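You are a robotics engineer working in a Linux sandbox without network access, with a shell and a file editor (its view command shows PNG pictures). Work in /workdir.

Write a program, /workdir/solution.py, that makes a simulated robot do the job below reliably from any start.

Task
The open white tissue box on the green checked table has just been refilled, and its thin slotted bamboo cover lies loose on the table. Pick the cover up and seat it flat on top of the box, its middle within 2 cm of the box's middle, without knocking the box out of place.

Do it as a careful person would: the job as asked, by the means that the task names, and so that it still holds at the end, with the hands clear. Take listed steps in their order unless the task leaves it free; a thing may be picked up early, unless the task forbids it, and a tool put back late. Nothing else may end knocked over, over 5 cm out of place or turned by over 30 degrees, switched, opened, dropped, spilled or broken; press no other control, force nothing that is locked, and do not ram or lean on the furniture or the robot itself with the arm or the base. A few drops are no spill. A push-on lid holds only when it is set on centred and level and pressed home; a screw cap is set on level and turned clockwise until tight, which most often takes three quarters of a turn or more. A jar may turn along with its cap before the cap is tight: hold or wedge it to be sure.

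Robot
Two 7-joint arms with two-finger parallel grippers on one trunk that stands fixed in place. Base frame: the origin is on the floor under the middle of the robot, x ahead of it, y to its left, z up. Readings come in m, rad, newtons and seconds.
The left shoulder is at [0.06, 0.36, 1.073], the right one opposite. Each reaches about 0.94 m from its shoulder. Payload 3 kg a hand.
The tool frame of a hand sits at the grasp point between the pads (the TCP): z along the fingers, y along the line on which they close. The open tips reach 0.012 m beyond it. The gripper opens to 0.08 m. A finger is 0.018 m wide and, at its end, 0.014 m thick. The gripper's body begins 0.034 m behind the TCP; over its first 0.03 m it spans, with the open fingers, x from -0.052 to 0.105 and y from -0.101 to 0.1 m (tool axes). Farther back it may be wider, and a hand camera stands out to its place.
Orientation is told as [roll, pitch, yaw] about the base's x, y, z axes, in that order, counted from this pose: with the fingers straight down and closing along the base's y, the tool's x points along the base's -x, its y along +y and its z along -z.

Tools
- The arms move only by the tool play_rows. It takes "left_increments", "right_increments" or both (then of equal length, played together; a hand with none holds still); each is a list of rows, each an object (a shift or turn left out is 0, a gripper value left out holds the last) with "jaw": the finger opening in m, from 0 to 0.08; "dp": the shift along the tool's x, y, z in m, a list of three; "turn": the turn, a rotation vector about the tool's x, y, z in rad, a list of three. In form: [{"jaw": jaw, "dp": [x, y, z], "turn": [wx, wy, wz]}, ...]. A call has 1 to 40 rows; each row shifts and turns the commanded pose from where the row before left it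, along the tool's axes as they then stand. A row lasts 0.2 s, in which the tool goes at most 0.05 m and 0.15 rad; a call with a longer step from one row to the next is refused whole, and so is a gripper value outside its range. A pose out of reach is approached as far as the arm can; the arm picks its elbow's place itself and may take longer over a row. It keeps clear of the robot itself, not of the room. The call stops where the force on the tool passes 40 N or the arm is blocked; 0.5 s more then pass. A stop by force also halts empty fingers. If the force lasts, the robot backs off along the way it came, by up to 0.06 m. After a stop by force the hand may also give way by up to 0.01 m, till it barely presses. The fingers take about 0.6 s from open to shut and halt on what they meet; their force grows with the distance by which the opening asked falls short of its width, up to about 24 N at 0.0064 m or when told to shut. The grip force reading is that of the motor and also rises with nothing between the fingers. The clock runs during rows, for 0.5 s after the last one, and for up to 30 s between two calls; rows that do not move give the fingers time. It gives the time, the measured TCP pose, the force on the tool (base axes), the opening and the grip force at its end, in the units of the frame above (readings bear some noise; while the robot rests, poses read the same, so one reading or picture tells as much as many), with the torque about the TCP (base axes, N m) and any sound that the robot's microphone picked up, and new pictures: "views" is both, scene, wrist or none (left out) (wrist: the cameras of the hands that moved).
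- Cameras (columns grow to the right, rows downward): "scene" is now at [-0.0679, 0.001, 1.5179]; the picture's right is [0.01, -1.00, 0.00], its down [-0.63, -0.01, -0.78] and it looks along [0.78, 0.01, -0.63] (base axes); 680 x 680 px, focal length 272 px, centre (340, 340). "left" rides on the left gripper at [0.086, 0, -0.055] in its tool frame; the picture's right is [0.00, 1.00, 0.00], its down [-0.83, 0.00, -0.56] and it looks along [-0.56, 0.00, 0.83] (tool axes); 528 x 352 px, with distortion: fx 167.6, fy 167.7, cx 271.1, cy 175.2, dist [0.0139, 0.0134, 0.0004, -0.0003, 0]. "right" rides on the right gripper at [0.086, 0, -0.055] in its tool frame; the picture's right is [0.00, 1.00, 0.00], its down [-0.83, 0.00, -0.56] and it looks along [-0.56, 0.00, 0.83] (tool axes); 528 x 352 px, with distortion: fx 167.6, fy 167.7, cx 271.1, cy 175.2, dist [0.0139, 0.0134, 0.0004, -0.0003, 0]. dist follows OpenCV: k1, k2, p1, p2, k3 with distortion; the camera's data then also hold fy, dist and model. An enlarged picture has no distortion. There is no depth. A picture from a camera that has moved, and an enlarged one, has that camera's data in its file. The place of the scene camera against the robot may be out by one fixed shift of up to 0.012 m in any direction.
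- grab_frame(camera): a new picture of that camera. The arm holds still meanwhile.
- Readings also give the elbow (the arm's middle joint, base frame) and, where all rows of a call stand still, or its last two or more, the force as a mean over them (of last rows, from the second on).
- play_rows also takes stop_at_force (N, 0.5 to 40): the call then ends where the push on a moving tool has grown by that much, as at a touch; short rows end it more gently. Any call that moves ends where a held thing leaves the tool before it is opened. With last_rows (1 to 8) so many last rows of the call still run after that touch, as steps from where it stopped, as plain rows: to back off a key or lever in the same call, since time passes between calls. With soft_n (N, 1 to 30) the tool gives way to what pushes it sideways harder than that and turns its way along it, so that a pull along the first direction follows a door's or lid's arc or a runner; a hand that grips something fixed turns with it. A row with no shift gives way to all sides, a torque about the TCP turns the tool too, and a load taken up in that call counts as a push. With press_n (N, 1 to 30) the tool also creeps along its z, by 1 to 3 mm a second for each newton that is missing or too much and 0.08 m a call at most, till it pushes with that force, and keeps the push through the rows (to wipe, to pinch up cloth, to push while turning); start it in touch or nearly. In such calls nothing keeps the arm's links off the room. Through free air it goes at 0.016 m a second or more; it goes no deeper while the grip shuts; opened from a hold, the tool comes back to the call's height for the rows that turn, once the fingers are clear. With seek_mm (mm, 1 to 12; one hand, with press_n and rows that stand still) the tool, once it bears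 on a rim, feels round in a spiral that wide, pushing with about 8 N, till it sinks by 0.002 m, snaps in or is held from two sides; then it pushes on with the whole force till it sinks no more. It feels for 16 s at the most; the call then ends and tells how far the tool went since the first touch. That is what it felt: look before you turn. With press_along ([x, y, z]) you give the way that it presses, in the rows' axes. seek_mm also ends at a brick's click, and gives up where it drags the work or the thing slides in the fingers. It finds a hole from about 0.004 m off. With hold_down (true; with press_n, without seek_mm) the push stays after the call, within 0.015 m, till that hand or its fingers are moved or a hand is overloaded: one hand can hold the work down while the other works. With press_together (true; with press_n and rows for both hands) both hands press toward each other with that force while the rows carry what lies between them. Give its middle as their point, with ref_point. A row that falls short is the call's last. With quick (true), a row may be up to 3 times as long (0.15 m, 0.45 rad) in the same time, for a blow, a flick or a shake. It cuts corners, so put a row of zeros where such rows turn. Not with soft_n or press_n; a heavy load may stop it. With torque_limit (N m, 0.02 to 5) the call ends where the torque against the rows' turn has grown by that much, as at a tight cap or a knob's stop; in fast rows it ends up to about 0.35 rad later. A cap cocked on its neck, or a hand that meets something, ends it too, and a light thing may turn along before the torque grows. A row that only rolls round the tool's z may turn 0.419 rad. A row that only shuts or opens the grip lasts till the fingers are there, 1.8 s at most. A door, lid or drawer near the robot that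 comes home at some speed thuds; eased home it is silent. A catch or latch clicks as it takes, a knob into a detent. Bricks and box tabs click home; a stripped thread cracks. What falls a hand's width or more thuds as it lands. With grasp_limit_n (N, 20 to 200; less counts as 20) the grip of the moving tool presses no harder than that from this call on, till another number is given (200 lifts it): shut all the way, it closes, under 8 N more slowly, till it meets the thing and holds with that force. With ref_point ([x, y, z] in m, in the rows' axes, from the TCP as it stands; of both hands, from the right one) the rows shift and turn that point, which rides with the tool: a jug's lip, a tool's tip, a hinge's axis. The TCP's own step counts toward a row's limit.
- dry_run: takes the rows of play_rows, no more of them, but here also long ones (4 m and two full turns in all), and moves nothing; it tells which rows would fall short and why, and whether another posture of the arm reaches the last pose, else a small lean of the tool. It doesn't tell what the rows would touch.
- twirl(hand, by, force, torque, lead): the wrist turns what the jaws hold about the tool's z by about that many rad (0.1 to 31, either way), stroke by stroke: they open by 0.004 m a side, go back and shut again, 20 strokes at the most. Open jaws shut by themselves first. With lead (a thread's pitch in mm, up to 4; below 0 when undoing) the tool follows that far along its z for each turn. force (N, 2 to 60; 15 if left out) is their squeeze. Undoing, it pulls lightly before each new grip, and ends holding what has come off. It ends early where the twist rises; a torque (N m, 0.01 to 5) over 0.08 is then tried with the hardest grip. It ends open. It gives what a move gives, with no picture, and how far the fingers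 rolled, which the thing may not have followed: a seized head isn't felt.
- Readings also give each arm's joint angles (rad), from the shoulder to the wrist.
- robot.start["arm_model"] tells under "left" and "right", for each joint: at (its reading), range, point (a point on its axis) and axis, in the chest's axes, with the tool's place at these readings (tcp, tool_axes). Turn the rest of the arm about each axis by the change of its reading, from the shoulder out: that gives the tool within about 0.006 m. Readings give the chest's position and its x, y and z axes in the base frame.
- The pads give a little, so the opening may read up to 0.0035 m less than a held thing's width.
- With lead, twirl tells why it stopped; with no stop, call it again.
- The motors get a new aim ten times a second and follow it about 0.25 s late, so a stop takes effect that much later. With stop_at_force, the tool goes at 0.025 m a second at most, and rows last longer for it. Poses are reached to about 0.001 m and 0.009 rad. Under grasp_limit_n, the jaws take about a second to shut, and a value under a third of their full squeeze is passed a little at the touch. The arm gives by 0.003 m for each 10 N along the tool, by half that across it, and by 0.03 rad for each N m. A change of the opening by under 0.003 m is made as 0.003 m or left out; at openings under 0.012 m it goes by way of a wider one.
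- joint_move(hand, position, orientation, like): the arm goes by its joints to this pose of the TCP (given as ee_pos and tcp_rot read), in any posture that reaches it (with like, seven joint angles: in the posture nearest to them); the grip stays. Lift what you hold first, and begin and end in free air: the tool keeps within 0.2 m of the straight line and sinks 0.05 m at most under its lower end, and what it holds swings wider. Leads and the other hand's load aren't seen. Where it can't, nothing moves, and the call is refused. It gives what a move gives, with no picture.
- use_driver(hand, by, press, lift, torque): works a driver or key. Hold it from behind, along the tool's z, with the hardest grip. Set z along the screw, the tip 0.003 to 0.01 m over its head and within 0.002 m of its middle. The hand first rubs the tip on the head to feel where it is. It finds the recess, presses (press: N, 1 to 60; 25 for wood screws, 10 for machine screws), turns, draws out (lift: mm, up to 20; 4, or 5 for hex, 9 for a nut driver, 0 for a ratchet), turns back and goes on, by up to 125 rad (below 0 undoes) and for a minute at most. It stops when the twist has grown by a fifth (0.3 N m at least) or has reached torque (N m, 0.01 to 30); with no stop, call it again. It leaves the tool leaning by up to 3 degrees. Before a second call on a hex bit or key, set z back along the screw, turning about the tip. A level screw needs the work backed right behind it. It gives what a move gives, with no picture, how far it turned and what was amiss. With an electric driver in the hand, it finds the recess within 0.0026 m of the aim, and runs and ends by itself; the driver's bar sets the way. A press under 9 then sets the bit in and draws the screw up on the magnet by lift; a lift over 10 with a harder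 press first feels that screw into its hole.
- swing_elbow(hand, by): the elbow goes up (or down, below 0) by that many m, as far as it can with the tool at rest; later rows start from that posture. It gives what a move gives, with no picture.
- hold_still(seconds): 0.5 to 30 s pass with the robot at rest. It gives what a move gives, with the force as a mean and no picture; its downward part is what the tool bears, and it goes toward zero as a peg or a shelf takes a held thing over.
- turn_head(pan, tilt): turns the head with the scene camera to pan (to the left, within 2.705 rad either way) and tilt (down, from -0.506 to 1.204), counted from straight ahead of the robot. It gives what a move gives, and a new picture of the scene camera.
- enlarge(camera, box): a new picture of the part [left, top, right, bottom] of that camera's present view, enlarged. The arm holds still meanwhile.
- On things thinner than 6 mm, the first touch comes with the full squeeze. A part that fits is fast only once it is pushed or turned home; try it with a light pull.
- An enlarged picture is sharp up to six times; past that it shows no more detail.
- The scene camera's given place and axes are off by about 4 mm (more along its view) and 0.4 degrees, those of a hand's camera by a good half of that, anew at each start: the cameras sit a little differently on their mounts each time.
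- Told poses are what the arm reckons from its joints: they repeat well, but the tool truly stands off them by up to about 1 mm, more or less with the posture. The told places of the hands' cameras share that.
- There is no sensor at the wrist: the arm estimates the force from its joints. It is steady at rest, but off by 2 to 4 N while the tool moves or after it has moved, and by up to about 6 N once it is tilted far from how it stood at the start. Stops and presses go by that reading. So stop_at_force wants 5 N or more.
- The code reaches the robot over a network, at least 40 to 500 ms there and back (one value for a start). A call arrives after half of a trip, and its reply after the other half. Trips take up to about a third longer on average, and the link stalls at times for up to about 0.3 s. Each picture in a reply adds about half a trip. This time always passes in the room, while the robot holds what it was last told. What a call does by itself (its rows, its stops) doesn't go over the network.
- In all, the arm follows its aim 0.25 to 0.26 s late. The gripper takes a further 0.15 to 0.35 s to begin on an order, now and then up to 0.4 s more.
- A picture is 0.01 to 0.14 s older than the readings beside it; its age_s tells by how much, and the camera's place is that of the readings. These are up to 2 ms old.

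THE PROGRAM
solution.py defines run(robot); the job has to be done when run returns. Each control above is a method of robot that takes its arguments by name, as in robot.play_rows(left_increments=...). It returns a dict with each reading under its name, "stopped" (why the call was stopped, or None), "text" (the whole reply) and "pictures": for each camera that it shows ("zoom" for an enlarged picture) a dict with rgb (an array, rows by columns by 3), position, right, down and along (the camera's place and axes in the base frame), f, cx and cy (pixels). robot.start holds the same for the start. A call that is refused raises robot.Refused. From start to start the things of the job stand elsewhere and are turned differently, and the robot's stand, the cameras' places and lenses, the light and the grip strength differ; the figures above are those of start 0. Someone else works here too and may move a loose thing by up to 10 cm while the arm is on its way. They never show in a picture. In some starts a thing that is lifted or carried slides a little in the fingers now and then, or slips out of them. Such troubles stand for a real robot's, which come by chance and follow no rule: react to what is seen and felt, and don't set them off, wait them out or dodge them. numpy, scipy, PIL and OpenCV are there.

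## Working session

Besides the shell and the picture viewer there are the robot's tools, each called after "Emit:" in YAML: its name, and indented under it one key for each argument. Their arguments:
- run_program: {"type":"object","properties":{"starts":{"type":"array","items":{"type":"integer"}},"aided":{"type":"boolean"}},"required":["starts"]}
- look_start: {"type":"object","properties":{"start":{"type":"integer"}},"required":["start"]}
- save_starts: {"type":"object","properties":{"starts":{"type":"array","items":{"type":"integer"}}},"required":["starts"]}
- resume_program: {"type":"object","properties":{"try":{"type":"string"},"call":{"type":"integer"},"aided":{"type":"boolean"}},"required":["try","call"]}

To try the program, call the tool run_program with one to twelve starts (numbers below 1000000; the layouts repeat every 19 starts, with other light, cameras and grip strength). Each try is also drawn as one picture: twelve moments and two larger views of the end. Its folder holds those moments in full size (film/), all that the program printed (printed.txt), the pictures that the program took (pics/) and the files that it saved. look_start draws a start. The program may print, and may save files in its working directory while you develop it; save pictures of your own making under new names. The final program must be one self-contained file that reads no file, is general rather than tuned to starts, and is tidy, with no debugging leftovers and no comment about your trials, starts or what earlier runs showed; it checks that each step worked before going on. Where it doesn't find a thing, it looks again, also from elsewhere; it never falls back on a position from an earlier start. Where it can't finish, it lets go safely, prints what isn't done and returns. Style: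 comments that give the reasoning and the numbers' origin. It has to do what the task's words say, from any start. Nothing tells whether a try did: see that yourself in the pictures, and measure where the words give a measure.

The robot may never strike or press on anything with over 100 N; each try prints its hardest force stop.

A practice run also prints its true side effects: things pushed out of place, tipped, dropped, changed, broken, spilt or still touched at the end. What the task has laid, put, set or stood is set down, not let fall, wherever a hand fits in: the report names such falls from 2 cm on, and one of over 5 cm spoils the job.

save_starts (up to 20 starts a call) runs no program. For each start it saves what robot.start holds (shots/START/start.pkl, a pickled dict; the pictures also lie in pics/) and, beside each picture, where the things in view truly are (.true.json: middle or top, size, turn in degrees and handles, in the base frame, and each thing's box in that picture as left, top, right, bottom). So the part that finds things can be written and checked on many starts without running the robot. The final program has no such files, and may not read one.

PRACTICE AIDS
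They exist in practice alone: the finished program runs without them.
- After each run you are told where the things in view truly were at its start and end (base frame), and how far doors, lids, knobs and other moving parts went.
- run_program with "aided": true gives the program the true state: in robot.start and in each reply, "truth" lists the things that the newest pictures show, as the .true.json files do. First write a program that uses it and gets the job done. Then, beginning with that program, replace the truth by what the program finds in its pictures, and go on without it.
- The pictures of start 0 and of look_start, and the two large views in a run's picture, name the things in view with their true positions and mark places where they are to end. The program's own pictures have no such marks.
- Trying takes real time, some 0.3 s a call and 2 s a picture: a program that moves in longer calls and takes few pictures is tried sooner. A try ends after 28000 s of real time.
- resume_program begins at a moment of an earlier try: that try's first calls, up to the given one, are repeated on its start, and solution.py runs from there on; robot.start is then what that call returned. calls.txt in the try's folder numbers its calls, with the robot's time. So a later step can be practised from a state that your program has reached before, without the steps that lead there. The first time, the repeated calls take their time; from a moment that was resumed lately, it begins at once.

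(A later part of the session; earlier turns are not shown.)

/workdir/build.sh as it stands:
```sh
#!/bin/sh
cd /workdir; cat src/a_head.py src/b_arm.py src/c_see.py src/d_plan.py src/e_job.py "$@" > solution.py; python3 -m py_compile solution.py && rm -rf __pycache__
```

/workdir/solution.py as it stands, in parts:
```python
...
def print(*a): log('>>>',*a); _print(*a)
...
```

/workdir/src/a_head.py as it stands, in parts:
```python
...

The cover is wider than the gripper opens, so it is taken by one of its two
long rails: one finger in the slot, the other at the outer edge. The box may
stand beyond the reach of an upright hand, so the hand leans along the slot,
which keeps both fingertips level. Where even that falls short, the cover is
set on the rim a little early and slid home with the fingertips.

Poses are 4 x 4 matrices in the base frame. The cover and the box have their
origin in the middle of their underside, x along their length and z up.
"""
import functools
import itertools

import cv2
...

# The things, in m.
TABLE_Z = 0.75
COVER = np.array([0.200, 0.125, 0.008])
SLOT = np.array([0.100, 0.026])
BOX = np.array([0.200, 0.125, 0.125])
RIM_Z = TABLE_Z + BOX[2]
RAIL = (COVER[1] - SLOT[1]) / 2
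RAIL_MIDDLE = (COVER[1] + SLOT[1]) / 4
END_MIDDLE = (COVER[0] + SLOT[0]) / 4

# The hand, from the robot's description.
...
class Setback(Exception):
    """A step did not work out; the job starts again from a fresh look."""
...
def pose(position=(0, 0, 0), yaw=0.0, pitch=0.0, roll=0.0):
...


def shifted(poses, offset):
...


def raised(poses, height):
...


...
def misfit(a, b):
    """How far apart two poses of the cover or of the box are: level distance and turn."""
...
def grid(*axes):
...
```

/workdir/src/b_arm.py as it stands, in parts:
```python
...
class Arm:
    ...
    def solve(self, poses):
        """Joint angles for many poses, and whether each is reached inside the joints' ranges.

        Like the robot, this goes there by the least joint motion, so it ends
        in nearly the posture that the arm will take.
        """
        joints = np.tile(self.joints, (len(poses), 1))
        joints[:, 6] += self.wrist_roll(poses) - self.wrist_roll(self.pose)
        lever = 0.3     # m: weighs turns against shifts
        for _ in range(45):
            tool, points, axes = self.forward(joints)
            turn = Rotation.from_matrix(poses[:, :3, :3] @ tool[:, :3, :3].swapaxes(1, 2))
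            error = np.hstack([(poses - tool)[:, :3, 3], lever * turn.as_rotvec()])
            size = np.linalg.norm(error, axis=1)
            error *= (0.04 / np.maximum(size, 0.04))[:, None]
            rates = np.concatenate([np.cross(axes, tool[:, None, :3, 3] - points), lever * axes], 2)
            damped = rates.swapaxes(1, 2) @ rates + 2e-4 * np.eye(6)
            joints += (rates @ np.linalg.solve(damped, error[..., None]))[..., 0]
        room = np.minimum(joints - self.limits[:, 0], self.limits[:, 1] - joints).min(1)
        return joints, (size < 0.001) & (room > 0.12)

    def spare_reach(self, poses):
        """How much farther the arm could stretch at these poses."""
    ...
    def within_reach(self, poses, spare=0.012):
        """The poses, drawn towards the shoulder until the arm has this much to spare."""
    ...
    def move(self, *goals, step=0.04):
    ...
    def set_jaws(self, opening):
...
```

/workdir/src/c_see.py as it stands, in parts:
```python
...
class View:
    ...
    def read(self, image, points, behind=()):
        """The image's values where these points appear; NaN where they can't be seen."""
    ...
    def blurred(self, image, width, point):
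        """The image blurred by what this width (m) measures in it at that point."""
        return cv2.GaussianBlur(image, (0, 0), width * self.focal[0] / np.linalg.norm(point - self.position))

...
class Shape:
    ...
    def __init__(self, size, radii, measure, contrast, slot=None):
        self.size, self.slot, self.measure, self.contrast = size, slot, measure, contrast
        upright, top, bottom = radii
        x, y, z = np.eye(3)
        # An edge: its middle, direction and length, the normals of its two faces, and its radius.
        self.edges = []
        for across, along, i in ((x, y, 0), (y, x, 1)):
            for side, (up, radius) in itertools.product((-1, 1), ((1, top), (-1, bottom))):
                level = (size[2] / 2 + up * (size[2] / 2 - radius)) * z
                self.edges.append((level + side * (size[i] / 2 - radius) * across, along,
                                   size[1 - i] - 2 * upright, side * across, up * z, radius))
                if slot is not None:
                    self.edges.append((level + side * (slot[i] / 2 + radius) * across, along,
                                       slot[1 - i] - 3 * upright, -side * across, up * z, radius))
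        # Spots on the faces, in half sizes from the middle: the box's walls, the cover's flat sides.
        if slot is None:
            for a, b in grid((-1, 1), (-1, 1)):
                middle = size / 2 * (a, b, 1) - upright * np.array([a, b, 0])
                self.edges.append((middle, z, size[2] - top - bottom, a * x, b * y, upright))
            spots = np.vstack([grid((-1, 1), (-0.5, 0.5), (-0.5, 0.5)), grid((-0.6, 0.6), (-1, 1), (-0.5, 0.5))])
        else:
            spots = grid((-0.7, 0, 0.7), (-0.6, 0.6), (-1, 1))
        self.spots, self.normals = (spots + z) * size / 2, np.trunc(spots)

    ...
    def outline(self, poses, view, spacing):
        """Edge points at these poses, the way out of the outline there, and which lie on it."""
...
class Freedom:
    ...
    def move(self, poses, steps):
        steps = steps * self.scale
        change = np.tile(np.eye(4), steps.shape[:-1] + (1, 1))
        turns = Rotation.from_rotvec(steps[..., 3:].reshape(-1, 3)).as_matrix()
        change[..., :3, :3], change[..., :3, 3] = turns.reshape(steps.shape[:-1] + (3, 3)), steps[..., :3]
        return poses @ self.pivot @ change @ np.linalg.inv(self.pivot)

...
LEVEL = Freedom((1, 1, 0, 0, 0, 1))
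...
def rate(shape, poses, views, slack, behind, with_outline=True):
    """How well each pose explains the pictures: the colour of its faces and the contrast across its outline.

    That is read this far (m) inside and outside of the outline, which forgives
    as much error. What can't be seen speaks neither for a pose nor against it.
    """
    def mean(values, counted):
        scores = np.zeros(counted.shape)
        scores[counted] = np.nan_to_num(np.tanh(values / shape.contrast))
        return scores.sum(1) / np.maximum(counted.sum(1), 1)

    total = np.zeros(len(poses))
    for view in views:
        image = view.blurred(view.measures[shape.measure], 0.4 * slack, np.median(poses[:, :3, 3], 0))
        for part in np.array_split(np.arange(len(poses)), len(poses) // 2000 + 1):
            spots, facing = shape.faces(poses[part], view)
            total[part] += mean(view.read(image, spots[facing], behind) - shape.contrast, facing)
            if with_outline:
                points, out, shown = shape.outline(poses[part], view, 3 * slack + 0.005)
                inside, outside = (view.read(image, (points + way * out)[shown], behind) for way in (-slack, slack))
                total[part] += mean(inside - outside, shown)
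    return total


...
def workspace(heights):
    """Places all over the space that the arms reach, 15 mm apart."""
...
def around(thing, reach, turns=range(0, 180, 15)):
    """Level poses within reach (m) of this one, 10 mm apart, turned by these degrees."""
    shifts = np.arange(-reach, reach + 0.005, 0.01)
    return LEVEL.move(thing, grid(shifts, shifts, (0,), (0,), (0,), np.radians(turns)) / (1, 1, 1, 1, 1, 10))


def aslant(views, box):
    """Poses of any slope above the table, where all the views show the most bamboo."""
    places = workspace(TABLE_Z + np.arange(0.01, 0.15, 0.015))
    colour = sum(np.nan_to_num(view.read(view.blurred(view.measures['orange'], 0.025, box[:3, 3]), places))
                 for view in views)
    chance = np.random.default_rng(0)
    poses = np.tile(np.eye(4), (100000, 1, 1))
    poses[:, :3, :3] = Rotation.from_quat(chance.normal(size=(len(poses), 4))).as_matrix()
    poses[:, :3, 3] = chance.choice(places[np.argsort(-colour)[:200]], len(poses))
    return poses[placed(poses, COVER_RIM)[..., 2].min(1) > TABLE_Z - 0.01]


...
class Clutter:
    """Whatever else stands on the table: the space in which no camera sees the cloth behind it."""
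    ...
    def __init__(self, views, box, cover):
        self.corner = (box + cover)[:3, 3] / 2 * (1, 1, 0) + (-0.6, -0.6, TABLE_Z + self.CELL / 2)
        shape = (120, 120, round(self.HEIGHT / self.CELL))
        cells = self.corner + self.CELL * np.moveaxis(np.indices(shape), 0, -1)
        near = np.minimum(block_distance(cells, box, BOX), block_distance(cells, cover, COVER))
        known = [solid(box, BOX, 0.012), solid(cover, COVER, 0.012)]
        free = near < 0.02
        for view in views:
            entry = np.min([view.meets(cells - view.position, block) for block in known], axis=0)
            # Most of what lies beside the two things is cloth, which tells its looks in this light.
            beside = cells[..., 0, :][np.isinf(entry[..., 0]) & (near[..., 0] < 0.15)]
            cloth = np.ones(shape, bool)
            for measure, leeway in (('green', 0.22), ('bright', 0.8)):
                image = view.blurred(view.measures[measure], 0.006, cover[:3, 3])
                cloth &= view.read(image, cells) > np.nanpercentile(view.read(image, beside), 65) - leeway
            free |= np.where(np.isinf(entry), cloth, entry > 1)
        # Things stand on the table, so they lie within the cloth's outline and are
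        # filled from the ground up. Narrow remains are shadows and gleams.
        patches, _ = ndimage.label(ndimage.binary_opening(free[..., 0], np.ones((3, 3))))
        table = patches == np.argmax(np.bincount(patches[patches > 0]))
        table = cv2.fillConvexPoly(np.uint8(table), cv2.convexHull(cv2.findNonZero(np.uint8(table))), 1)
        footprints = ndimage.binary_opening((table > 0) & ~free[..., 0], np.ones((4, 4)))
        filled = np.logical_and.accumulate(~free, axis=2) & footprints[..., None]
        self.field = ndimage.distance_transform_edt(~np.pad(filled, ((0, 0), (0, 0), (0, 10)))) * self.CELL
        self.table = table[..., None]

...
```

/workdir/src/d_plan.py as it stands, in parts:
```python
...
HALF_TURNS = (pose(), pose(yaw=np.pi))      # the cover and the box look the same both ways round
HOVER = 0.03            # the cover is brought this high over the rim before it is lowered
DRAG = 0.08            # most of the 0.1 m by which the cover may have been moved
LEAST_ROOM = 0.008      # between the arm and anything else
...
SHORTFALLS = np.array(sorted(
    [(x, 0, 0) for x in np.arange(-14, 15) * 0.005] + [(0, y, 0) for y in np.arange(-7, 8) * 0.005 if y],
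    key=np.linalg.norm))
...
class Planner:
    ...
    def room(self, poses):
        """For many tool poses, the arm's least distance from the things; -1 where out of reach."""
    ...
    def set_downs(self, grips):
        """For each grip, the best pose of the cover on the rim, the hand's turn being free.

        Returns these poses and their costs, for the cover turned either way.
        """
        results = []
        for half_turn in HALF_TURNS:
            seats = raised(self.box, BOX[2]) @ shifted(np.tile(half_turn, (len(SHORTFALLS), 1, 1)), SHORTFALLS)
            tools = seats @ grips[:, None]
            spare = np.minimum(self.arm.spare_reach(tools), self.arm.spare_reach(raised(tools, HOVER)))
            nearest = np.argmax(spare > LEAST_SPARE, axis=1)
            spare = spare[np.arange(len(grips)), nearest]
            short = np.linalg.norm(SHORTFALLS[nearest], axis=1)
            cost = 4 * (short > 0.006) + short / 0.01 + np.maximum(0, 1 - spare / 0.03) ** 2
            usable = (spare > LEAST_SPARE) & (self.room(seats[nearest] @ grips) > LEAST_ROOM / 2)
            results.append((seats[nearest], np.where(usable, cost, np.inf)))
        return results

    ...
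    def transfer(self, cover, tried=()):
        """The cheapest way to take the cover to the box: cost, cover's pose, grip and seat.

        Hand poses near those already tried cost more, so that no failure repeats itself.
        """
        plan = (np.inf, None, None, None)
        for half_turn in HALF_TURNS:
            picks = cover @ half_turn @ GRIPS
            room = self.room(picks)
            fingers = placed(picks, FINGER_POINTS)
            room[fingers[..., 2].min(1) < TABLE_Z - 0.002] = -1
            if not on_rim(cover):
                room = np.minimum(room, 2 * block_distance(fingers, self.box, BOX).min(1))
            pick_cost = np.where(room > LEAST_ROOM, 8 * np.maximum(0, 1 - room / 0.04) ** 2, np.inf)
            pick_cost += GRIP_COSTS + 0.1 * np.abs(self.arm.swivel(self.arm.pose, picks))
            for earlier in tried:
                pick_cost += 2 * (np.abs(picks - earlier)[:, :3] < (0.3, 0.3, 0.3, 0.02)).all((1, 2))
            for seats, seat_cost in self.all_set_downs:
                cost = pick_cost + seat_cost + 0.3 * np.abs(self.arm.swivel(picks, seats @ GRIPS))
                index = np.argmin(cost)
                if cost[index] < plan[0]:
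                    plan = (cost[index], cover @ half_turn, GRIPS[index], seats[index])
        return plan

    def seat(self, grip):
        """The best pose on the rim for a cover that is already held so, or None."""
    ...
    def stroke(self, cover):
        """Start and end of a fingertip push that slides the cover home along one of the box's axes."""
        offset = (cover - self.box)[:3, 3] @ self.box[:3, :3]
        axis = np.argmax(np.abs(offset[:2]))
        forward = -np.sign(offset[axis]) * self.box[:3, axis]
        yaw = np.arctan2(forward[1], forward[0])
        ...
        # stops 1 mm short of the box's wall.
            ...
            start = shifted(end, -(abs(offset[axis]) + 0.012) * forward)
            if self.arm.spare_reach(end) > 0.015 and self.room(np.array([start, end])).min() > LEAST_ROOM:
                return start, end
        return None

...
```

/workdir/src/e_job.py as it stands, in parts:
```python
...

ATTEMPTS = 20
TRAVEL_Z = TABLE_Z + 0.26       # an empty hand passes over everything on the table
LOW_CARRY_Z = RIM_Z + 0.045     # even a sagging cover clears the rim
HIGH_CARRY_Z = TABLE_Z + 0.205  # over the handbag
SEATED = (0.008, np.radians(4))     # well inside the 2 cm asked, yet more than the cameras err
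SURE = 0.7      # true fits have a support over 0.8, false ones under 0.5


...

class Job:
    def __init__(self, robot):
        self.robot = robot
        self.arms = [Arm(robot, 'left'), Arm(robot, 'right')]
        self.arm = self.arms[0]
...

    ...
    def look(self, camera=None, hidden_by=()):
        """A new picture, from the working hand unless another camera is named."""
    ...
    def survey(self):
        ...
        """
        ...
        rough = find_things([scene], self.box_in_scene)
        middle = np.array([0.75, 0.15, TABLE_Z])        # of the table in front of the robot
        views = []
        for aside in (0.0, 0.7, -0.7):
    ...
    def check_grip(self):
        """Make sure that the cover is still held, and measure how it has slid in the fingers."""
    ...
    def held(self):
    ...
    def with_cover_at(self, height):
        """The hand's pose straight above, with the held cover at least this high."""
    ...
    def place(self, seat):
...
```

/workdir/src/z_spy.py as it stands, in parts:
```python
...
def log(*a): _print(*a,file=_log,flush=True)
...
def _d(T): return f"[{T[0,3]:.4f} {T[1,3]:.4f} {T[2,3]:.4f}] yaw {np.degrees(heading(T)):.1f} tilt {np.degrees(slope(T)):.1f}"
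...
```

```bash
cd /workdir && cp -r src my/src_before_tidy && cat > my/tidy1.py <<'EOF'
import re
def sub(fn, old, new):
    p='/workdir/src/'+fn; s=open(p).read()
    assert s.count(old)==1,(fn,old,s.count(old))
    open(p,'w').write(s.replace(old,new))

sub('a_head.py','''The cover is wider than the gripper opens, so it is taken by one of its two
long rails: one finger in the slot, the other at the outer edge. The box may
stand beyond the reach of an upright hand, so the hand leans along the slot,
which keeps both fingertips level. Where even that falls short, the cover is
set on the rim a little early and slid home with the fingertips.
''','''The cover is wider than the gripper opens, so it is taken by one of its two
long rails: one finger in the slot, the other at the outer edge. The box may
stand beyond the reach of an upright hand, so the hand leans along the slot,
which keeps both fingertips level. Where even that falls short, the cover is
set on the rim a little early and slid home with the fingertips. A cover that
no grip reaches is first drawn over the cloth to an easier place.

The job is a loop: look, take one step, look again. The things are found by
fitting their outlines to the pictures, and the job is done only when a fresh
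look, with the hands away, shows the cover flat and in the middle of the box.
Whatever goes amiss on the way ends the step and leads to the next look.
''')
sub('a_head.py','# The things, in m.\n','# Measured in m: the height of the table; length, width and height of the cover, its slot and the box.\n')
sub('a_head.py','''RAIL = (COVER[1] - SLOT[1]) / 2
RAIL_MIDDLE = (COVER[1] + SLOT[1]) / 4
END_MIDDLE = (COVER[0] + SLOT[0]) / 4
''','''RAIL = (COVER[1] - SLOT[1]) / 2             # the wood beside the slot; that at its ends is as wide
RAIL_MIDDLE = (COVER[1] + SLOT[1]) / 4      # from the cover's middle
END_MIDDLE = (COVER[0] + SLOT[0]) / 4
''')

sub('b_arm.py','''        return joints, (size < 0.001) & (room > 0.12)''','''        return joints, (size < 0.001) & (room > 0.12)       # 7 degrees from every joint's stop''')

sub('c_see.py','''        return cv2.GaussianBlur(image, (0, 0), width * self.focal[0] / np.linalg.norm(point - self.position))''',
'''        pixels = width * self.focal[0] / np.linalg.norm(point - self.position)
        return cv2.GaussianBlur(image, (0, 0), pixels)''')
sub('c_see.py','''            spots = np.vstack([grid((-1, 1), (-0.5, 0.5), (-0.5, 0.5)), grid((-0.6, 0.6), (-1, 1), (-0.5, 0.5))])''',
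'''            spots = np.vstack([grid((-1, 1), (-0.5, 0.5), (-0.5, 0.5)),
                               grid((-0.6, 0.6), (-1, 1), (-0.5, 0.5))])''')
sub('c_see.py','''        change[..., :3, :3], change[..., :3, 3] = turns.reshape(steps.shape[:-1] + (3, 3)), steps[..., :3]''',
'''        change[..., :3, :3] = turns.reshape(steps.shape[:-1] + (3, 3))
        change[..., :3, 3] = steps[..., :3]''')
sub('c_see.py','''    """How well each pose explains the pictures: the colour of its faces and the contrast across its outline.

    That is read this far (m) inside and outside of the outline, which forgives
    as much error. What can't be seen speaks neither for a pose nor against it.
''','''    """How well each pose explains the pictures: by its faces' colour and its outline's contrast.

    The contrast is read the slack (m) inside and outside of the outline, which
    forgives as much error. What can't be seen speaks neither for nor against a pose.
''')
sub('c_see.py','''                inside, outside = (view.read(image, (points + way * out)[shown], behind) for way in (-slack, slack))''',
'''                inside, outside = (view.read(image, (points + way * out)[shown], behind)
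                                   for way in (-slack, slack))''')
sub('c_see.py','''    return LEVEL.move(thing, grid(shifts, shifts, (0,), (0,), (0,), np.radians(turns)) / (1, 1, 1, 1, 1, 10))''',
'''    return LEVEL.move(thing, grid(shifts, shifts, (0,), (0,), (0,), np.radians(turns) / LEVEL.scale[5]))''')
sub('c_see.py','''    colour = sum(np.nan_to_num(view.read(view.blurred(view.measures['orange'], 0.025, box[:3, 3]), places))
                 for view in views)
''','''    colour = np.nansum([view.read(view.blurred(view.measures['orange'], 0.025, box[:3, 3]), places)
                        for view in views], axis=0)
''')
sub('c_see.py','''                cloth &= view.read(image, cells) > np.nanpercentile(view.read(image, beside), 65) - leeway
''','''                usual = np.nanpercentile(view.read(image, beside), 65)
                cloth &= view.read(image, cells) > usual - leeway
''')
sub('c_see.py','''        self.field = ndimage.distance_transform_edt(~np.pad(filled, ((0, 0), (0, 0), (0, 10)))) * self.CELL
''','''        filled = np.pad(filled, ((0, 0), (0, 0), (0, 10)))      # free air above
        self.field = ndimage.distance_transform_edt(~filled) * self.CELL
''')

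sub('d_plan.py','''DRAG = 0.08            # most''','''DRAG = 0.08             # most''')
sub('d_plan.py','''        results = []
        for half_turn in HALF_TURNS:
            seats = raised(self.box, BOX[2]) @ shifted(np.tile(half_turn, (len(SHORTFALLS), 1, 1)), SHORTFALLS)
''','''        places = raised(self.box, BOX[2]) @ np.array([pose(shortfall) for shortfall in SHORTFALLS])
        results = []
        for half_turn in HALF_TURNS:
            seats = places @ half_turn
''')
sub('d_plan.py','''            cost = 4 * (short > 0.006) + short / 0.01''','''            # A seat that needs a push afterwards costs as much as the hand's steepest lean and more.
            cost = 4 * (short > 0.006) + short / 0.01''')
sub('d_plan.py','''            if self.arm.spare_reach(end) > 0.015 and self.room(np.array([start, end])).min() > LEAST_ROOM:
''','''            room = self.room(np.array([start, end])).min()
            if self.arm.spare_reach(end) > 0.015 and room > LEAST_ROOM:
''')
sub('d_plan.py','''        """The cheapest way to take the cover to the box: cost, cover's pose, grip and seat.
''','''        """The cheapest way to take the cover to the box: cost, cover's pose, grip and seat.
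''')

sub('e_job.py','''ATTEMPTS = 20
TRAVEL_Z = TABLE_Z + 0.26       # an empty hand passes over everything on the table
LOW_CARRY_Z = RIM_Z + 0.045     # even a sagging cover clears the rim
HIGH_CARRY_Z = TABLE_Z + 0.205  # over the handbag
SEATED = (0.008, np.radians(4))     # well inside the 2 cm asked, yet more than the cameras err
SURE = 0.7      # true fits have a support over 0.8, false ones under 0.5
''','''ATTEMPTS = 20                       # one or two steps do the job; the rest is for setbacks
TRAVEL_Z = TABLE_Z + 0.26           # an empty hand passes over everything on the table
LOW_CARRY_Z = RIM_Z + 0.045         # even a sagging cover clears the rim
HIGH_CARRY_Z = TABLE_Z + Clutter.HEIGHT + 0.015
SEATED = (0.008, np.radians(4))     # well inside the 2 cm asked, yet more than the cameras err
SURE = 0.7                          # of an outline: by chance two sides of four may lie on edges
''')
sub('e_job.py','''        middle = np.array([0.75, 0.15, TABLE_Z])        # of the table in front of the robot
''','''        middle = workspace([TABLE_Z]).mean(0)       # where to look for what it doesn't show
''')
sub('e_job.py','''class Job:
    def __init__''','''class Job:
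    """What is known of the things, and the steps that bring the cover onto the box."""

    def __init__''')
EOF
python3 my/tidy1.py && ./build.sh && awk 'length > 105 {print FILENAME": "FNR": "length}' solution.py; wc -l solution.py
cat > my/unused.py <<'EOF'
import ast,collections
s=open('/workdir/solution.py').read(); t=ast.parse(s)
defs=collections.Counter(); uses=collections.Counter()
for n in ast.walk(t):
    if isinstance(n,(ast.FunctionDef,ast.ClassDef)): defs[n.name]+=1
    elif isinstance(n,ast.Name): (uses if isinstance(n.ctx,ast.Load) else defs)[n.id]+=1
    elif isinstance(n,ast.Attribute): (uses if isinstance(n.ctx,ast.Load) else defs)[n.attr]+=1
    elif isinstance(n,ast.arg): defs[n.arg]+=1
print([d for d in defs if not uses[d]])
for f in ast.walk(t):
    if isinstance(f,ast.FunctionDef):
        st={n.id for n in ast.walk(f) if isinstance(n,ast.Name) and isinstance(n.ctx,ast.Store)}|{a.arg for a in f.args.args}
        ld={n.id for n in ast.walk(f) if isinstance(n,ast.Name) and isinstance(n.ctx,ast.Load)}
        if st-ld-{'_','self'}: print(f.name,st-ld)
EOF
python3 my/unused.py
```

```text
1201 solution.py
['__init__', '_']
```

```bash
cd /workdir && sed -i "s/costs as much as the hand's steepest lean and more\./costs more than the hand's steepest lean./" src/d_plan.py && cat > src/z_drop.py <<'EOF'


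# development only: let the cover fall on purpose over the box's edge, and see how the program goes on
_carry=Job.carry_to
def _drop(self,seat):
    arm=self.arm; rng=np.random.default_rng(int(abs(self.robot.start['pictures']['scene']['rgb'][:50].astype(int).sum())))
    top=self.with_cover_at(LOW_CARRY_Z); arm.move(top,step=0.025); self.check_grip()
    path=arm.path(arm.pose,arm.within_reach(raised(seat@self.grip,HOVER)),0.004)
    loc=((path@np.linalg.inv(self.grip))-self.box)[:,:3,3]@self.box[:3,:3]
    d=(np.abs(loc[:,:2])-BOX[:2]/2).max(1); want=rng.uniform(0.003,0.05)
    arm.move(path[int(np.argmin(abs(d-want)))],step=0.025)
    log('DROP at',want,_d(self.held()),'in box frame',(self.held()-self.box)[:3,3]@self.box[:3,:3],np.degrees(misfit(self.held(),self.box)[1]))
    arm.set_jaws(0.056); self.grip=None
    Job.carry_to=_carry
    raise Setback('dropped on purpose')
Job.carry_to=_drop
ATTEMPTS=6
EOF
./build.sh src/z_spy.py src/z_drop.py; ls runs | tail -5
```

```text
021_start59
021_start61
021_start64
021_start68
021_start78
```

Emit:
run_program:
  starts: [0,1,3,8,12,14]
  aided: true

```text
start 0: the program ran to its end; ended at 143 s after 68 calls; force stops 0; side effects: none; picture: runs/022_start0/film.png
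truly, at the start (base frame, m): bamboo tissue box cover middle [0.604, 0.25, 0.754], turned -45.0 degrees; tissue box middle [0.865, 0.031, 0.812], turned -50.0 degrees; leather handbag middle [0.518, 0.489, 0.837], turned 52.0 degrees
truly, at the end (base frame, m): bamboo tissue box cover middle [0.867, 0.029, 0.879], turned -51.0 degrees; tissue box middle [0.865, 0.03, 0.812], turned -50.0 degrees
truly, parts that move: wipe pack lid turns from 0 (shut) to 150 (open) degrees: -0 at the start, -0 to -0 on the way, -0 at the end
Setback: the cover is no longer where it was.
Setback: dropped on purpose.
Done: the cover lies flat on the box, 2 mm off its middle.

start 1: the program ran to its end; ended at 120 s after 69 calls; force stops 0; side effects: none; picture: runs/022_start1/film.png
truly, at the start (base frame, m): bamboo tissue box cover middle [0.701, 0.296, 0.754], turned -45.0 degrees; tissue box middle [0.877, 0.034, 0.812], turned 40.0 degrees; leather handbag middle [0.554, 0.454, 0.837], turned 52.0 degrees; menu cover middle [0.802, 0.624, 0.774], turned to -0.0 degrees (shut 0.0, open 175.0); menu book middle [0.798, 0.622, 0.762], turned -60.0 degrees
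truly, at the end (base frame, m): bamboo tissue box cover middle [0.878, 0.032, 0.879], turned -141.0 degrees; tissue box middle [0.877, 0.033, 0.812], turned 40.0 degrees
truly, parts that move: menu cover turns from 0 (shut) to 175 (open) degrees: -0 at the start, -0 to -0 on the way, -0 at the end; wipe pack lid turns from 0 (shut) to 150 (open) degrees: -0 at the start, -0 to -0 on the way, -0 at the end
Setback: the cover is no longer where it was.
Setback: dropped on purpose.
Done: the cover lies flat on the box, 1 mm off its middle.

start 3: the program ran to its end; ended at 136 s after 78 calls; force stops 0; side effects: none; picture: runs/022_start3/film.png
truly, at the start (base frame, m): bamboo tissue box cover middle [0.633, 0.285, 0.754], turned -45.0 degrees; tissue box middle [0.846, 0.025, 0.812], turned -45.0 degrees; leather handbag middle [0.483, 0.524, 0.837], turned 52.0 degrees
truly, at the end (base frame, m): bamboo tissue box cover middle [0.848, 0.029, 0.879], turned -46.0 degrees; tissue box middle [0.847, 0.025, 0.812], turned -46.0 degrees
truly, parts that move: wipe pack lid turns from 0 (shut) to 150 (open) degrees: -0 at the start, -0 to -0 on the way, -0 at the end; menu cover turns from 0 (shut) to 175 (open) degrees: -0 at the start, -0 to -0 on the way, -0 at the end
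Setback: a move of the left arm ended early (stopped in row 3 (left hand): the held thing left the tool; the commanded pose is now the measured one).
Setback: dropped on purpose.
Done: the cover lies flat on the box, 6 mm off its middle.

start 8: the program ran to its end; ended at 163 s after 76 calls; force stops 0; side effects: none; picture: runs/022_start8/film.png
truly, at the start (base frame, m): bamboo tissue box cover middle [0.691, 0.271, 0.754], turned -45.0 degrees; tissue box middle [0.801, 0.024, 0.812], turned -45.0 degrees; leather handbag middle [0.483, 0.525, 0.837], turned 52.0 degrees
truly, at the end (base frame, m): bamboo tissue box cover middle [0.802, 0.022, 0.879], turned -45.0 degrees; tissue box middle [0.802, 0.023, 0.812], turned -45.0 degrees
truly, parts that move: wipe pack lid turns from 0 (shut) to 150 (open) degrees: -0 at the start, -0 to -0 on the way, -0 at the end; menu cover turns from 0 (shut) to 175 (open) degrees: -0 at the start, -0 to -0 on the way, -0 at the end
Setback: a move of the left arm ended early (stopped in row 5 (left hand): the held thing left the tool; the commanded pose is now the measured one).
Setback: dropped on purpose.
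Done: the cover lies flat on the box, 1 mm off its middle.

start 12: the program ran to its end; ended at 209 s after 100 calls; force stops 0; side effects: none; picture: runs/022_start12/film.png
truly, at the start (base frame, m): bamboo tissue box cover middle [0.681, 0.162, 0.754], turned -45.0 degrees; tissue box middle [0.886, 0.066, 0.812], turned 51.0 degrees; leather handbag middle [0.554, 0.454, 0.837], turned 52.0 degrees
truly, at the end (base frame, m): bamboo tissue box cover middle [0.888, 0.067, 0.879], turned -129.0 degrees; tissue box middle [0.887, 0.065, 0.812], turned 51.0 degrees
truly, parts that move: wipe pack lid turns from 0 (shut) to 150 (open) degrees: -0 at the start, -0 to -0 on the way, -0 at the end; menu cover turns from 0 (shut) to 175 (open) degrees: -0 at the start, -0 to -0 on the way, -0 at the end
Setback: a move of the left arm ended early (stopped in row 3 (left hand): the held thing left the tool; the commanded pose is now the measured one).
Setback: dropped on purpose.
Setback: a move of the left arm ended early (stopped in row 27 (left hand): the held thing left the tool; the commanded pose is now the measured one).
Done: the cover lies flat on the box, 0 mm off its middle.

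start 14: the program ran to its end; ended at 203 s after 112 calls; force stops 0; side effects: none; picture: runs/022_start14/film.png
truly, at the start (base frame, m): bamboo tissue box cover middle [0.766, 0.291, 0.754], turned -45.0 degrees; tissue box middle [0.88, -0.007, 0.812], turned 5.0 degrees; leather handbag middle [0.483, 0.525, 0.837], turned 52.0 degrees
truly, at the end (base frame, m): bamboo tissue box cover middle [0.878, -0.012, 0.879], turned 4.0 degrees; tissue box middle [0.88, -0.007, 0.812], turned 5.0 degrees
truly, parts that move: wipe pack lid turns from 0 (shut) to 150 (open) degrees: -0 at the start, -0 to -0 on the way, -0 at the end; menu cover turns from 0 (shut) to 175 (open) degrees: -0 at the start, -0 to -0 on the way, -0 at the end
Setback: a move of the left arm ended early (stopped in row 5 (left hand): the held thing left the tool; the commanded pose is now the measured one).
Setback: a move of the left arm ended early (stopped in row 4 (left hand): the held thing left the tool; the commanded pose is now the measured one).
Setback: dropped on purpose.
Setback: a move of the left arm ended early (stopped in row 4 (left hand): the held thing left the tool; the commanded pose is now the measured one).
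Done: the cover lies flat on the box, 6 mm off its middle.
```

```bash
cd /workdir && for s in 0 1 3 8 12 14; do echo "=== $s"; grep -A9 DROP runs/022_start$s/log.txt | cut -c1-230; done
```

```text
=== 0
DROP at 0.024168021678252143 [0.7804 0.1236 0.9118] yaw -47.8 tilt 0.4 in box frame [0.126 0.007 0.162] 2.5864275446198493
     set_jaws 0.0560 -> 0.056
>>> Setback: dropped on purpose.
  v13 call 37 t=79.0 survey scene [('cover', [0.722, 0.204, 0.754], -51.0, 0), ('e box', [0.865, 0.03, 0.812], -50.0, 0)]
     track [0.8533 0.0295 0.7500] yaw 127.9 tilt 0.0 0.85
     find_things box [0.8533 0.0295 0.7500] yaw 127.9 tilt 0.0 0.85 cover [0.7137 0.2005 0.7500] yaw 129.2 tilt 0.0 0.98
  v14 call 39 t=84.8 survey left [('cover', [0.722, 0.204, 0.754], -51.0, 0), ('e box', [0.865, 0.03, 0.812], -50.0, 0)]
  v15 call 41 t=88.1 survey left [('cover', [0.722, 0.204, 0.754], -51.0, 0), ('e box', [0.865, 0.03, 0.812], -50.0, 0)]
     track [0.8660 0.0312 0.7500] yaw 129.5 tilt 0.0 1.00
     find_things box [0.8660 0.0312 0.7500] yaw 129.5 tilt 0.0 1.00 cover [0.7227 0.2049 0.7500] yaw 129.3 tilt 0.0 1.00
=== 1
DROP at 0.016243598021950023 [0.8290 0.0934 0.9087] yaw -115.4 tilt 0.4 in box frame [0.001 0.079 0.159] 24.83835086828262
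     set_jaws 0.0560 -> 0.056
>>> Setback: dropped on purpose.
  v13 call 38 t=69.8 survey scene [('cover', [0.783, 0.133, 0.754], -141.0, 0), ('e box', [0.877, 0.033, 0.812], 40.0, 0)]
     track [0.8730 0.0338 0.7500] yaw 39.6 tilt 0.0 0.88
     find_things box [0.8730 0.0338 0.7500] yaw 39.6 tilt 0.0 0.88 cover [0.7785 0.1321 0.7500] yaw 38.9 tilt 0.0 0.98
  v14 call 40 t=74.8 survey left [('cover', [0.783, 0.133, 0.754], -141.0, 0), ('e box', [0.877, 0.033, 0.812], 40.0, 0)]
  v15 call 42 t=76.8 survey left [('cover', [0.783, 0.133, 0.754], -141.0, 0), ('e box', [0.877, 0.033, 0.812], 40.0, 0)]
     track [0.8782 0.0313 0.7500] yaw 39.8 tilt 0.0 0.90
     find_things box [0.8782 0.0313 0.7500] yaw 39.8 tilt 0.0 0.90 cover [0.7842 0.1316 0.7500] yaw 39.3 tilt 0.0 1.00
=== 3
DROP at 0.04586989547677338 [0.7604 0.1520 0.9097] yaw -164.5 tilt 0.7 in box frame [ 0.145 -0.028  0.16 ] 60.99581951975536
     set_jaws 0.0560 -> 0.0557
>>> Setback: dropped on purpose.
  v14 call 47 t=83.2 survey scene [('cover', [0.773, 0.189, 0.754], -133.0, 0), ('e box', [0.847, 0.025, 0.812], -46.0, 0)]
     track [0.8344 0.0400 0.7500] yaw 134.1 tilt 0.0 0.91
     find_things box [0.8344 0.0400 0.7500] yaw 134.1 tilt 0.0 0.91 cover [0.7630 0.2045 0.7500] yaw 46.4 tilt 0.0 0.94
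  v15 call 49 t=88.2 survey left [('cover', [0.773, 0.189, 0.754], -133.0, 0), ('e box', [0.847, 0.025, 0.812], -46.0, 0)]
  v16 call 51 t=90.4 survey left [('cover', [0.773, 0.189, 0.754], -133.0, 0), ('e box', [0.847, 0.025, 0.812], -46.0, 0)]
     track [0.8435 0.0278 0.7500] yaw 133.7 tilt 0.0 0.96
     find_things box [0.8436 0.0278 0.7500] yaw 133.7 tilt 0.0 0.97 cover [0.7702 0.1920 0.7500] yaw 46.7 tilt 0.0 1.00
=== 8
DROP at 0.03995606065801019 [0.7392 0.1625 0.9124] yaw -45.9 tilt 0.2 in box frame [ 0.141 -0.053  0.162] 0.598576282050425
     set_jaws 0.0560 -> 0.0559
>>> Setback: dropped on purpose.
  v14 call 45 t=95.5 survey scene [('cover', [0.696, 0.206, 0.754], -48.0, 0), ('e box', [0.802, 0.023, 0.812], -45.0, 0)]
     track [0.8012 0.0364 0.7500] yaw 134.9 tilt 0.0 0.83
     find_things box [0.8012 0.0364 0.7500] yaw 134.9 tilt 0.0 0.83 cover [0.6965 0.2189 0.7500] yaw 132.3 tilt 0.0 1.00
  v15 call 47 t=101.3 survey left [('cover', [0.696, 0.206, 0.754], -48.0, 0), ('e box', [0.802, 0.023, 0.812], -45.0, 0)]
  v16 call 49 t=104.6 survey left [('cover', [0.696, 0.206, 0.754], -48.0, 0), ('e box', [0.802, 0.023, 0.812], -45.0, 0)]
     track [0.8006 0.0247 0.7500] yaw 134.6 tilt 0.0 1.00
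     find_things box [0.8006 0.0247 0.7500] yaw 134.6 tilt 0.0 1.00 cover [0.6959 0.2071 0.7500] yaw 132.3 tilt 0.0 1.00
=== 12
DROP at 0.027554208104450955 [0.8090 0.1154 0.9088] yaw 88.9 tilt 0.2 in box frame [-0.008  0.09   0.159] 37.83655277375778
     set_jaws 0.0560 -> 0.0562
>>> Setback: dropped on purpose.
  v14 call 48 t=103.5 survey scene [('cover', [0.738, 0.164, 0.754], 89.0, 0), ('e box', [0.887, 0.065, 0.812], 51.0, 0)]
     track [0.8915 0.0648 0.7500] yaw 52.3 tilt 0.0 0.96
     find_things box [0.8917 0.0648 0.7500] yaw 52.2 tilt 0.0 0.96 cover [0.7417 0.1617 0.7500] yaw 88.4 tilt 0.0 1.00
  v15 call 50 t=108.9 survey left [('cover', [0.738, 0.164, 0.754], 89.0, 0), ('e box', [0.887, 0.065, 0.812], 51.0, 0)]
  v16 call 52 t=111.5 survey left [('cover', [0.738, 0.164, 0.754], 89.0, 0), ('e box', [0.887, 0.065, 0.812], 51.0, 0)]
     track [0.8844 0.0642 0.7500] yaw 51.2 tilt 0.0 0.96
     find_things box [0.8844 0.0642 0.7500] yaw 51.2 tilt 0.0 0.96 cover [0.7357 0.1638 0.7500] yaw 88.7 tilt 0.0 1.00
=== 14
DROP at 0.04881996913942616 [0.8338 0.1004 0.9118] yaw -15.2 tilt 0.7 in box frame [-0.036  0.113  0.162] 19.606415837398103
     set_jaws 0.0560 -> 0.056
>>> Setback: dropped on purpose.
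  v20 call 64 t=110.5 survey scene [('cover', [0.892, 0.16, 0.784], -15.0, 165), ('e box', [0.88, -0.007, 0.812], 5.0, 0)]
     track [0.8885 -0.0146 0.7500] yaw 4.6 tilt 0.0 0.98
     find_things box [0.8885 -0.0146 0.7500] yaw 4.6 tilt 0.0 0.98 cover [0.9223 0.1619 0.7500] yaw 170.3 tilt 0.0 0.43
  v21 call 66 t=116.0 survey left [('cover', [0.892, 0.16, 0.784], -15.0, 165), ('e box', [0.88, -0.007, 0.812], 5.0, 0)]
  v22 call 68 t=118.3 survey left [('cover', [0.892, 0.16, 0.784], -15.0, 165), ('e box', [0.88, -0.007, 0.812], 5.0, 0)]
     track [0.8913 0.1584 0.7806] yaw 166.1 tilt 14.7 1.00
     track [0.8779 -0.0097 0.7500] yaw 4.4 tilt 0.0 0.99
```

View /workdir/runs/022_start14/film.png

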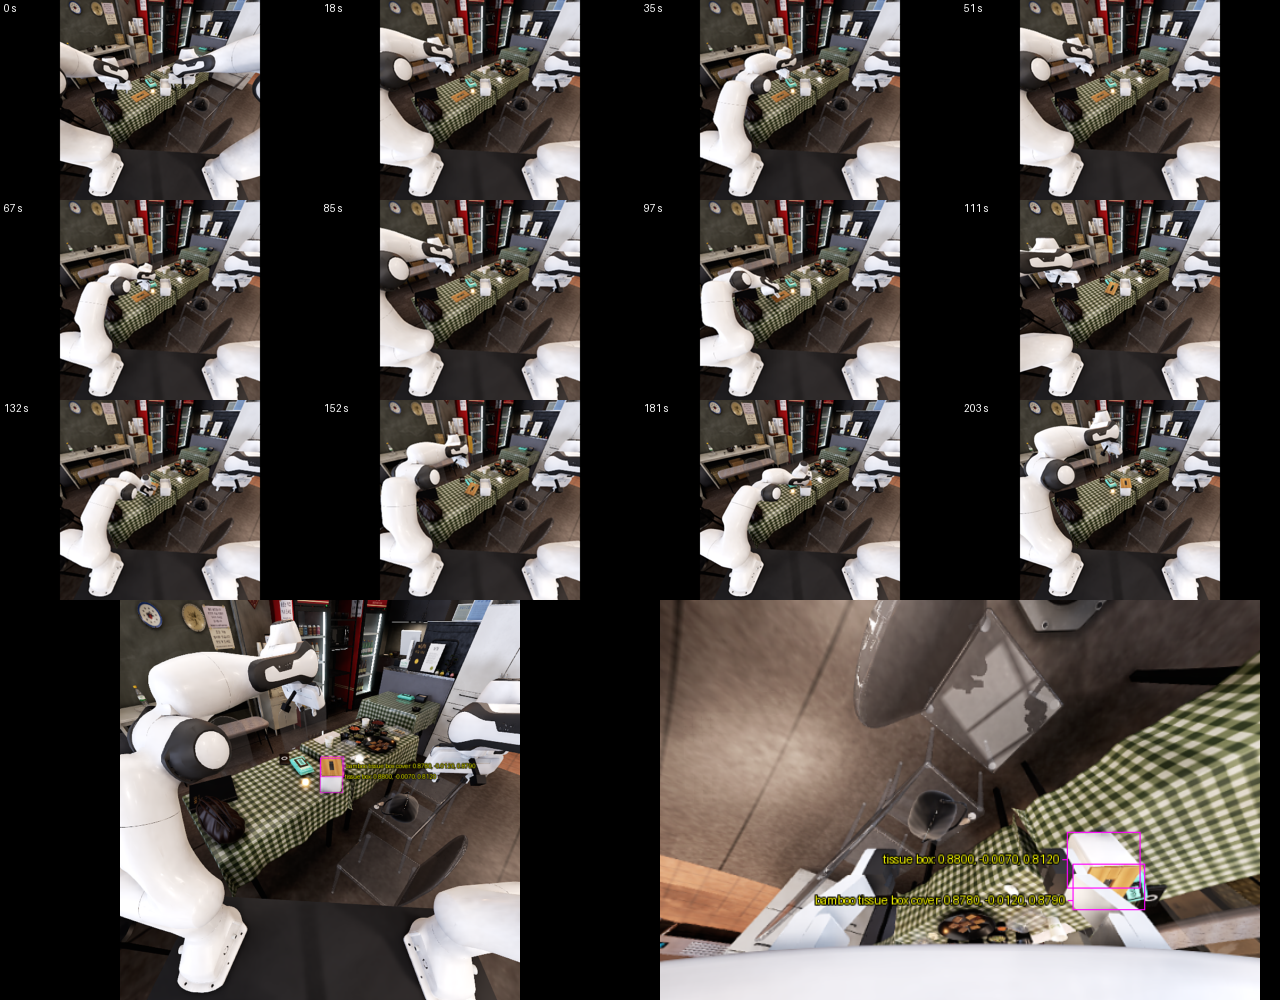

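```bash
cd /workdir && grep -A80 DROP runs/022_start14/log.txt | cut -c1-230 | tail -72
```

```text
DROP at 0.04881996913942616 [0.8338 0.1004 0.9118] yaw -15.2 tilt 0.7 in box frame [-0.036  0.113  0.162] 19.606415837398103
     set_jaws 0.0560 -> 0.056
>>> Setback: dropped on purpose.
  v20 call 64 t=110.5 survey scene [('cover', [0.892, 0.16, 0.784], -15.0, 165), ('e box', [0.88, -0.007, 0.812], 5.0, 0)]
     track [0.8885 -0.0146 0.7500] yaw 4.6 tilt 0.0 0.98
     find_things box [0.8885 -0.0146 0.7500] yaw 4.6 tilt 0.0 0.98 cover [0.9223 0.1619 0.7500] yaw 170.3 tilt 0.0 0.43
  v21 call 66 t=116.0 survey left [('cover', [0.892, 0.16, 0.784], -15.0, 165), ('e box', [0.88, -0.007, 0.812], 5.0, 0)]
  v22 call 68 t=118.3 survey left [('cover', [0.892, 0.16, 0.784], -15.0, 165), ('e box', [0.88, -0.007, 0.812], 5.0, 0)]
     track [0.8913 0.1584 0.7806] yaw 166.1 tilt 14.7 1.00
     track [0.8779 -0.0097 0.7500] yaw 4.4 tilt 0.0 0.99
     find_things box [0.8779 -0.0097 0.7500] yaw 4.4 tilt 0.0 0.99 cover [0.8913 0.1584 0.7806] yaw 166.1 tilt 14.7 1.00
     transfer left cost 2.4 tip [-0.03   0.038] lean 20 off [0. 0.]
     transfer right none
     set_jaws 0.0615 -> 0.0612
  v23 call 71 t=127.7 check_cover left [('cover', [0.892, 0.16, 0.784], -15.0, 165), ('e box', [0.88, -0.007, 0.812], 5.0, 0)]
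     track [0.8917 0.1577 0.7795] yaw -13.7 tilt 15.6 0.99
  v24 call 73 t=129.9 check_cover left [('cover', [0.892, 0.16, 0.784], -15.0, 165), ('e box', [0.88, -0.007, 0.812], 5.0, 0)]
     track [0.8916 0.1579 0.7791] yaw -13.4 tilt 15.5 0.99
     feel 6 N, ended [0.2 0.5 0.1] from goal
  v25 call 76 t=133.7 check_cover left [('cover', [0.892, 0.16, 0.784], -15.0, 165), ('e box', [0.88, -0.007, 0.812], 5.0, 0)]
     track [0.8917 0.1580 0.7785] yaw -12.9 tilt 15.6 0.98
     set_jaws 0.0000 -> 0.049
   stop: stopped in row 4 (left hand): the held thing left the tool; the commanded pose is now the measured one
>>> Setback: a move of the left arm ended early (stopped in row 4 (left hand): the held thing left the tool; the commanded pose is now the measured one).
  v26 call 82 t=144.3 survey scene [('cover', [0.879, 0.155, 0.781], -18.0, 166), ('e box', [0.88, -0.007, 0.812], 5.0, 0)]
     track [0.8885 -0.0146 0.7500] yaw 4.6 tilt 0.0 0.98
     find_things box [0.8884 -0.0147 0.7500] yaw 4.6 tilt 0.0 0.98 cover [0.9076 0.1556 0.7500] yaw 166.7 tilt 0.0 0.49
  v27 call 84 t=149.7 survey left [('cover', [0.879, 0.155, 0.781], -18.0, 166), ('e box', [0.88, -0.007, 0.812], 5.0, 0)]
  v28 call 86 t=152.0 survey left [('cover', [0.879, 0.155, 0.781], -18.0, 166), ('e box', [0.88, -0.007, 0.812], 5.0, 0)]
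     track [0.8791 0.1532 0.7778] yaw 163.3 tilt 13.8 1.00
     track [0.8782 -0.0096 0.7500] yaw 4.3 tilt 0.0 1.00
     find_things box [0.8782 -0.0096 0.7500] yaw 4.3 tilt 0.0 1.00 cover [0.8791 0.1532 0.7778] yaw 163.3 tilt 13.8 1.00
     transfer left cost 2.5 tip [ 0.02  -0.038] lean -25 off [0. 0.]
     transfer right none
     set_jaws 0.0615 -> 0.0612
  v29 call 89 t=166.1 check_cover left [('cover', [0.879, 0.155, 0.781], -18.0, 166), ('e box', [0.88, -0.007, 0.812], 5.0, 0)]
     track [0.8810 0.1576 0.7785] yaw 163.5 tilt 14.8 1.00
  v30 call 91 t=168.3 check_cover left [('cover', [0.879, 0.155, 0.781], -18.0, 166), ('e box', [0.88, -0.007, 0.812], 5.0, 0)]
     track [0.8809 0.1580 0.7777] yaw 163.6 tilt 14.5 1.00
     feel 6 N, ended [ 0.  -0.1 -0.8] from goal
  v31 call 94 t=172.0 check_cover left [('cover', [0.879, 0.155, 0.781], -18.0, 166), ('e box', [0.88, -0.007, 0.812], 5.0, 0)]
     track [0.8812 0.1583 0.7773] yaw 163.7 tilt 14.0 0.98
     set_jaws 0.0000 -> 0.049
     with_cover_at 0.920
  v32 call 98 t=177.7 check_grip left [('cover', [0.876, 0.155, 0.925], -18.0, 166), ('e box', [0.88, -0.007, 0.812], 5.0, 0)]
     track [0.8781 0.1577 0.9204] yaw 163.5 tilt 14.3 0.98
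  v33 call 100 t=180.3 check_grip left [('cover', [0.879, -0.012, 0.908], 4.0, 177), ('e box', [0.88, -0.007, 0.812], 5.0, 0)]
     track [0.8785 -0.0092 0.9036] yaw -175.8 tilt 2.8 0.99
  v34 call 101 t=180.3 check_box scene [('cover', [0.879, -0.012, 0.908], 4.0, 177), ('e box', [0.88, -0.007, 0.812], 5.0, 0)]
     check_box False [0.8781 -0.0095 0.7500] yaw 4.4 tilt 0.0
   stop: stopped in row 10 (left hand): the force on the tool changed by as much as was asked; the commanded pose now lies on the row's line, as far along as t
     feel 5 N, ended [-0.1 -1.1  9.1] from goal
     set_jaws 0.0595 -> 0.0591
  v35 call 108 t=195.2 survey scene [('cover', [0.878, -0.012, 0.879], 4.0, 180), ('e box', [0.88, -0.007, 0.812], 5.0, 0)]
     track [0.8882 -0.0143 0.7500] yaw 4.3 tilt 0.0 0.99
     find_things box [0.8882 -0.0143 0.7500] yaw 4.3 tilt 0.0 0.99 cover [0.8853 -0.0206 0.8750] yaw 4.4 tilt 0.0 1.00
  v36 call 110 t=200.4 survey left [('cover', [0.878, -0.012, 0.879], 4.0, 180), ('e box', [0.88, -0.007, 0.812], 5.0, 0)]
  v37 call 112 t=202.7 survey left [('cover', [0.878, -0.012, 0.879], 4.0, 180), ('e box', [0.88, -0.007, 0.812], 5.0, 0)]
     track [0.8783 -0.0093 0.7500] yaw 4.3 tilt 0.0 1.00
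     find_things box [0.8783 -0.0093 0.7500] yaw 4.3 tilt 0.0 1.00 cover [0.8771 -0.0149 0.8750] yaw 4.1 tilt 0.0 0.99
>>> Done: the cover lies flat on the box, 6 mm off its middle.
```

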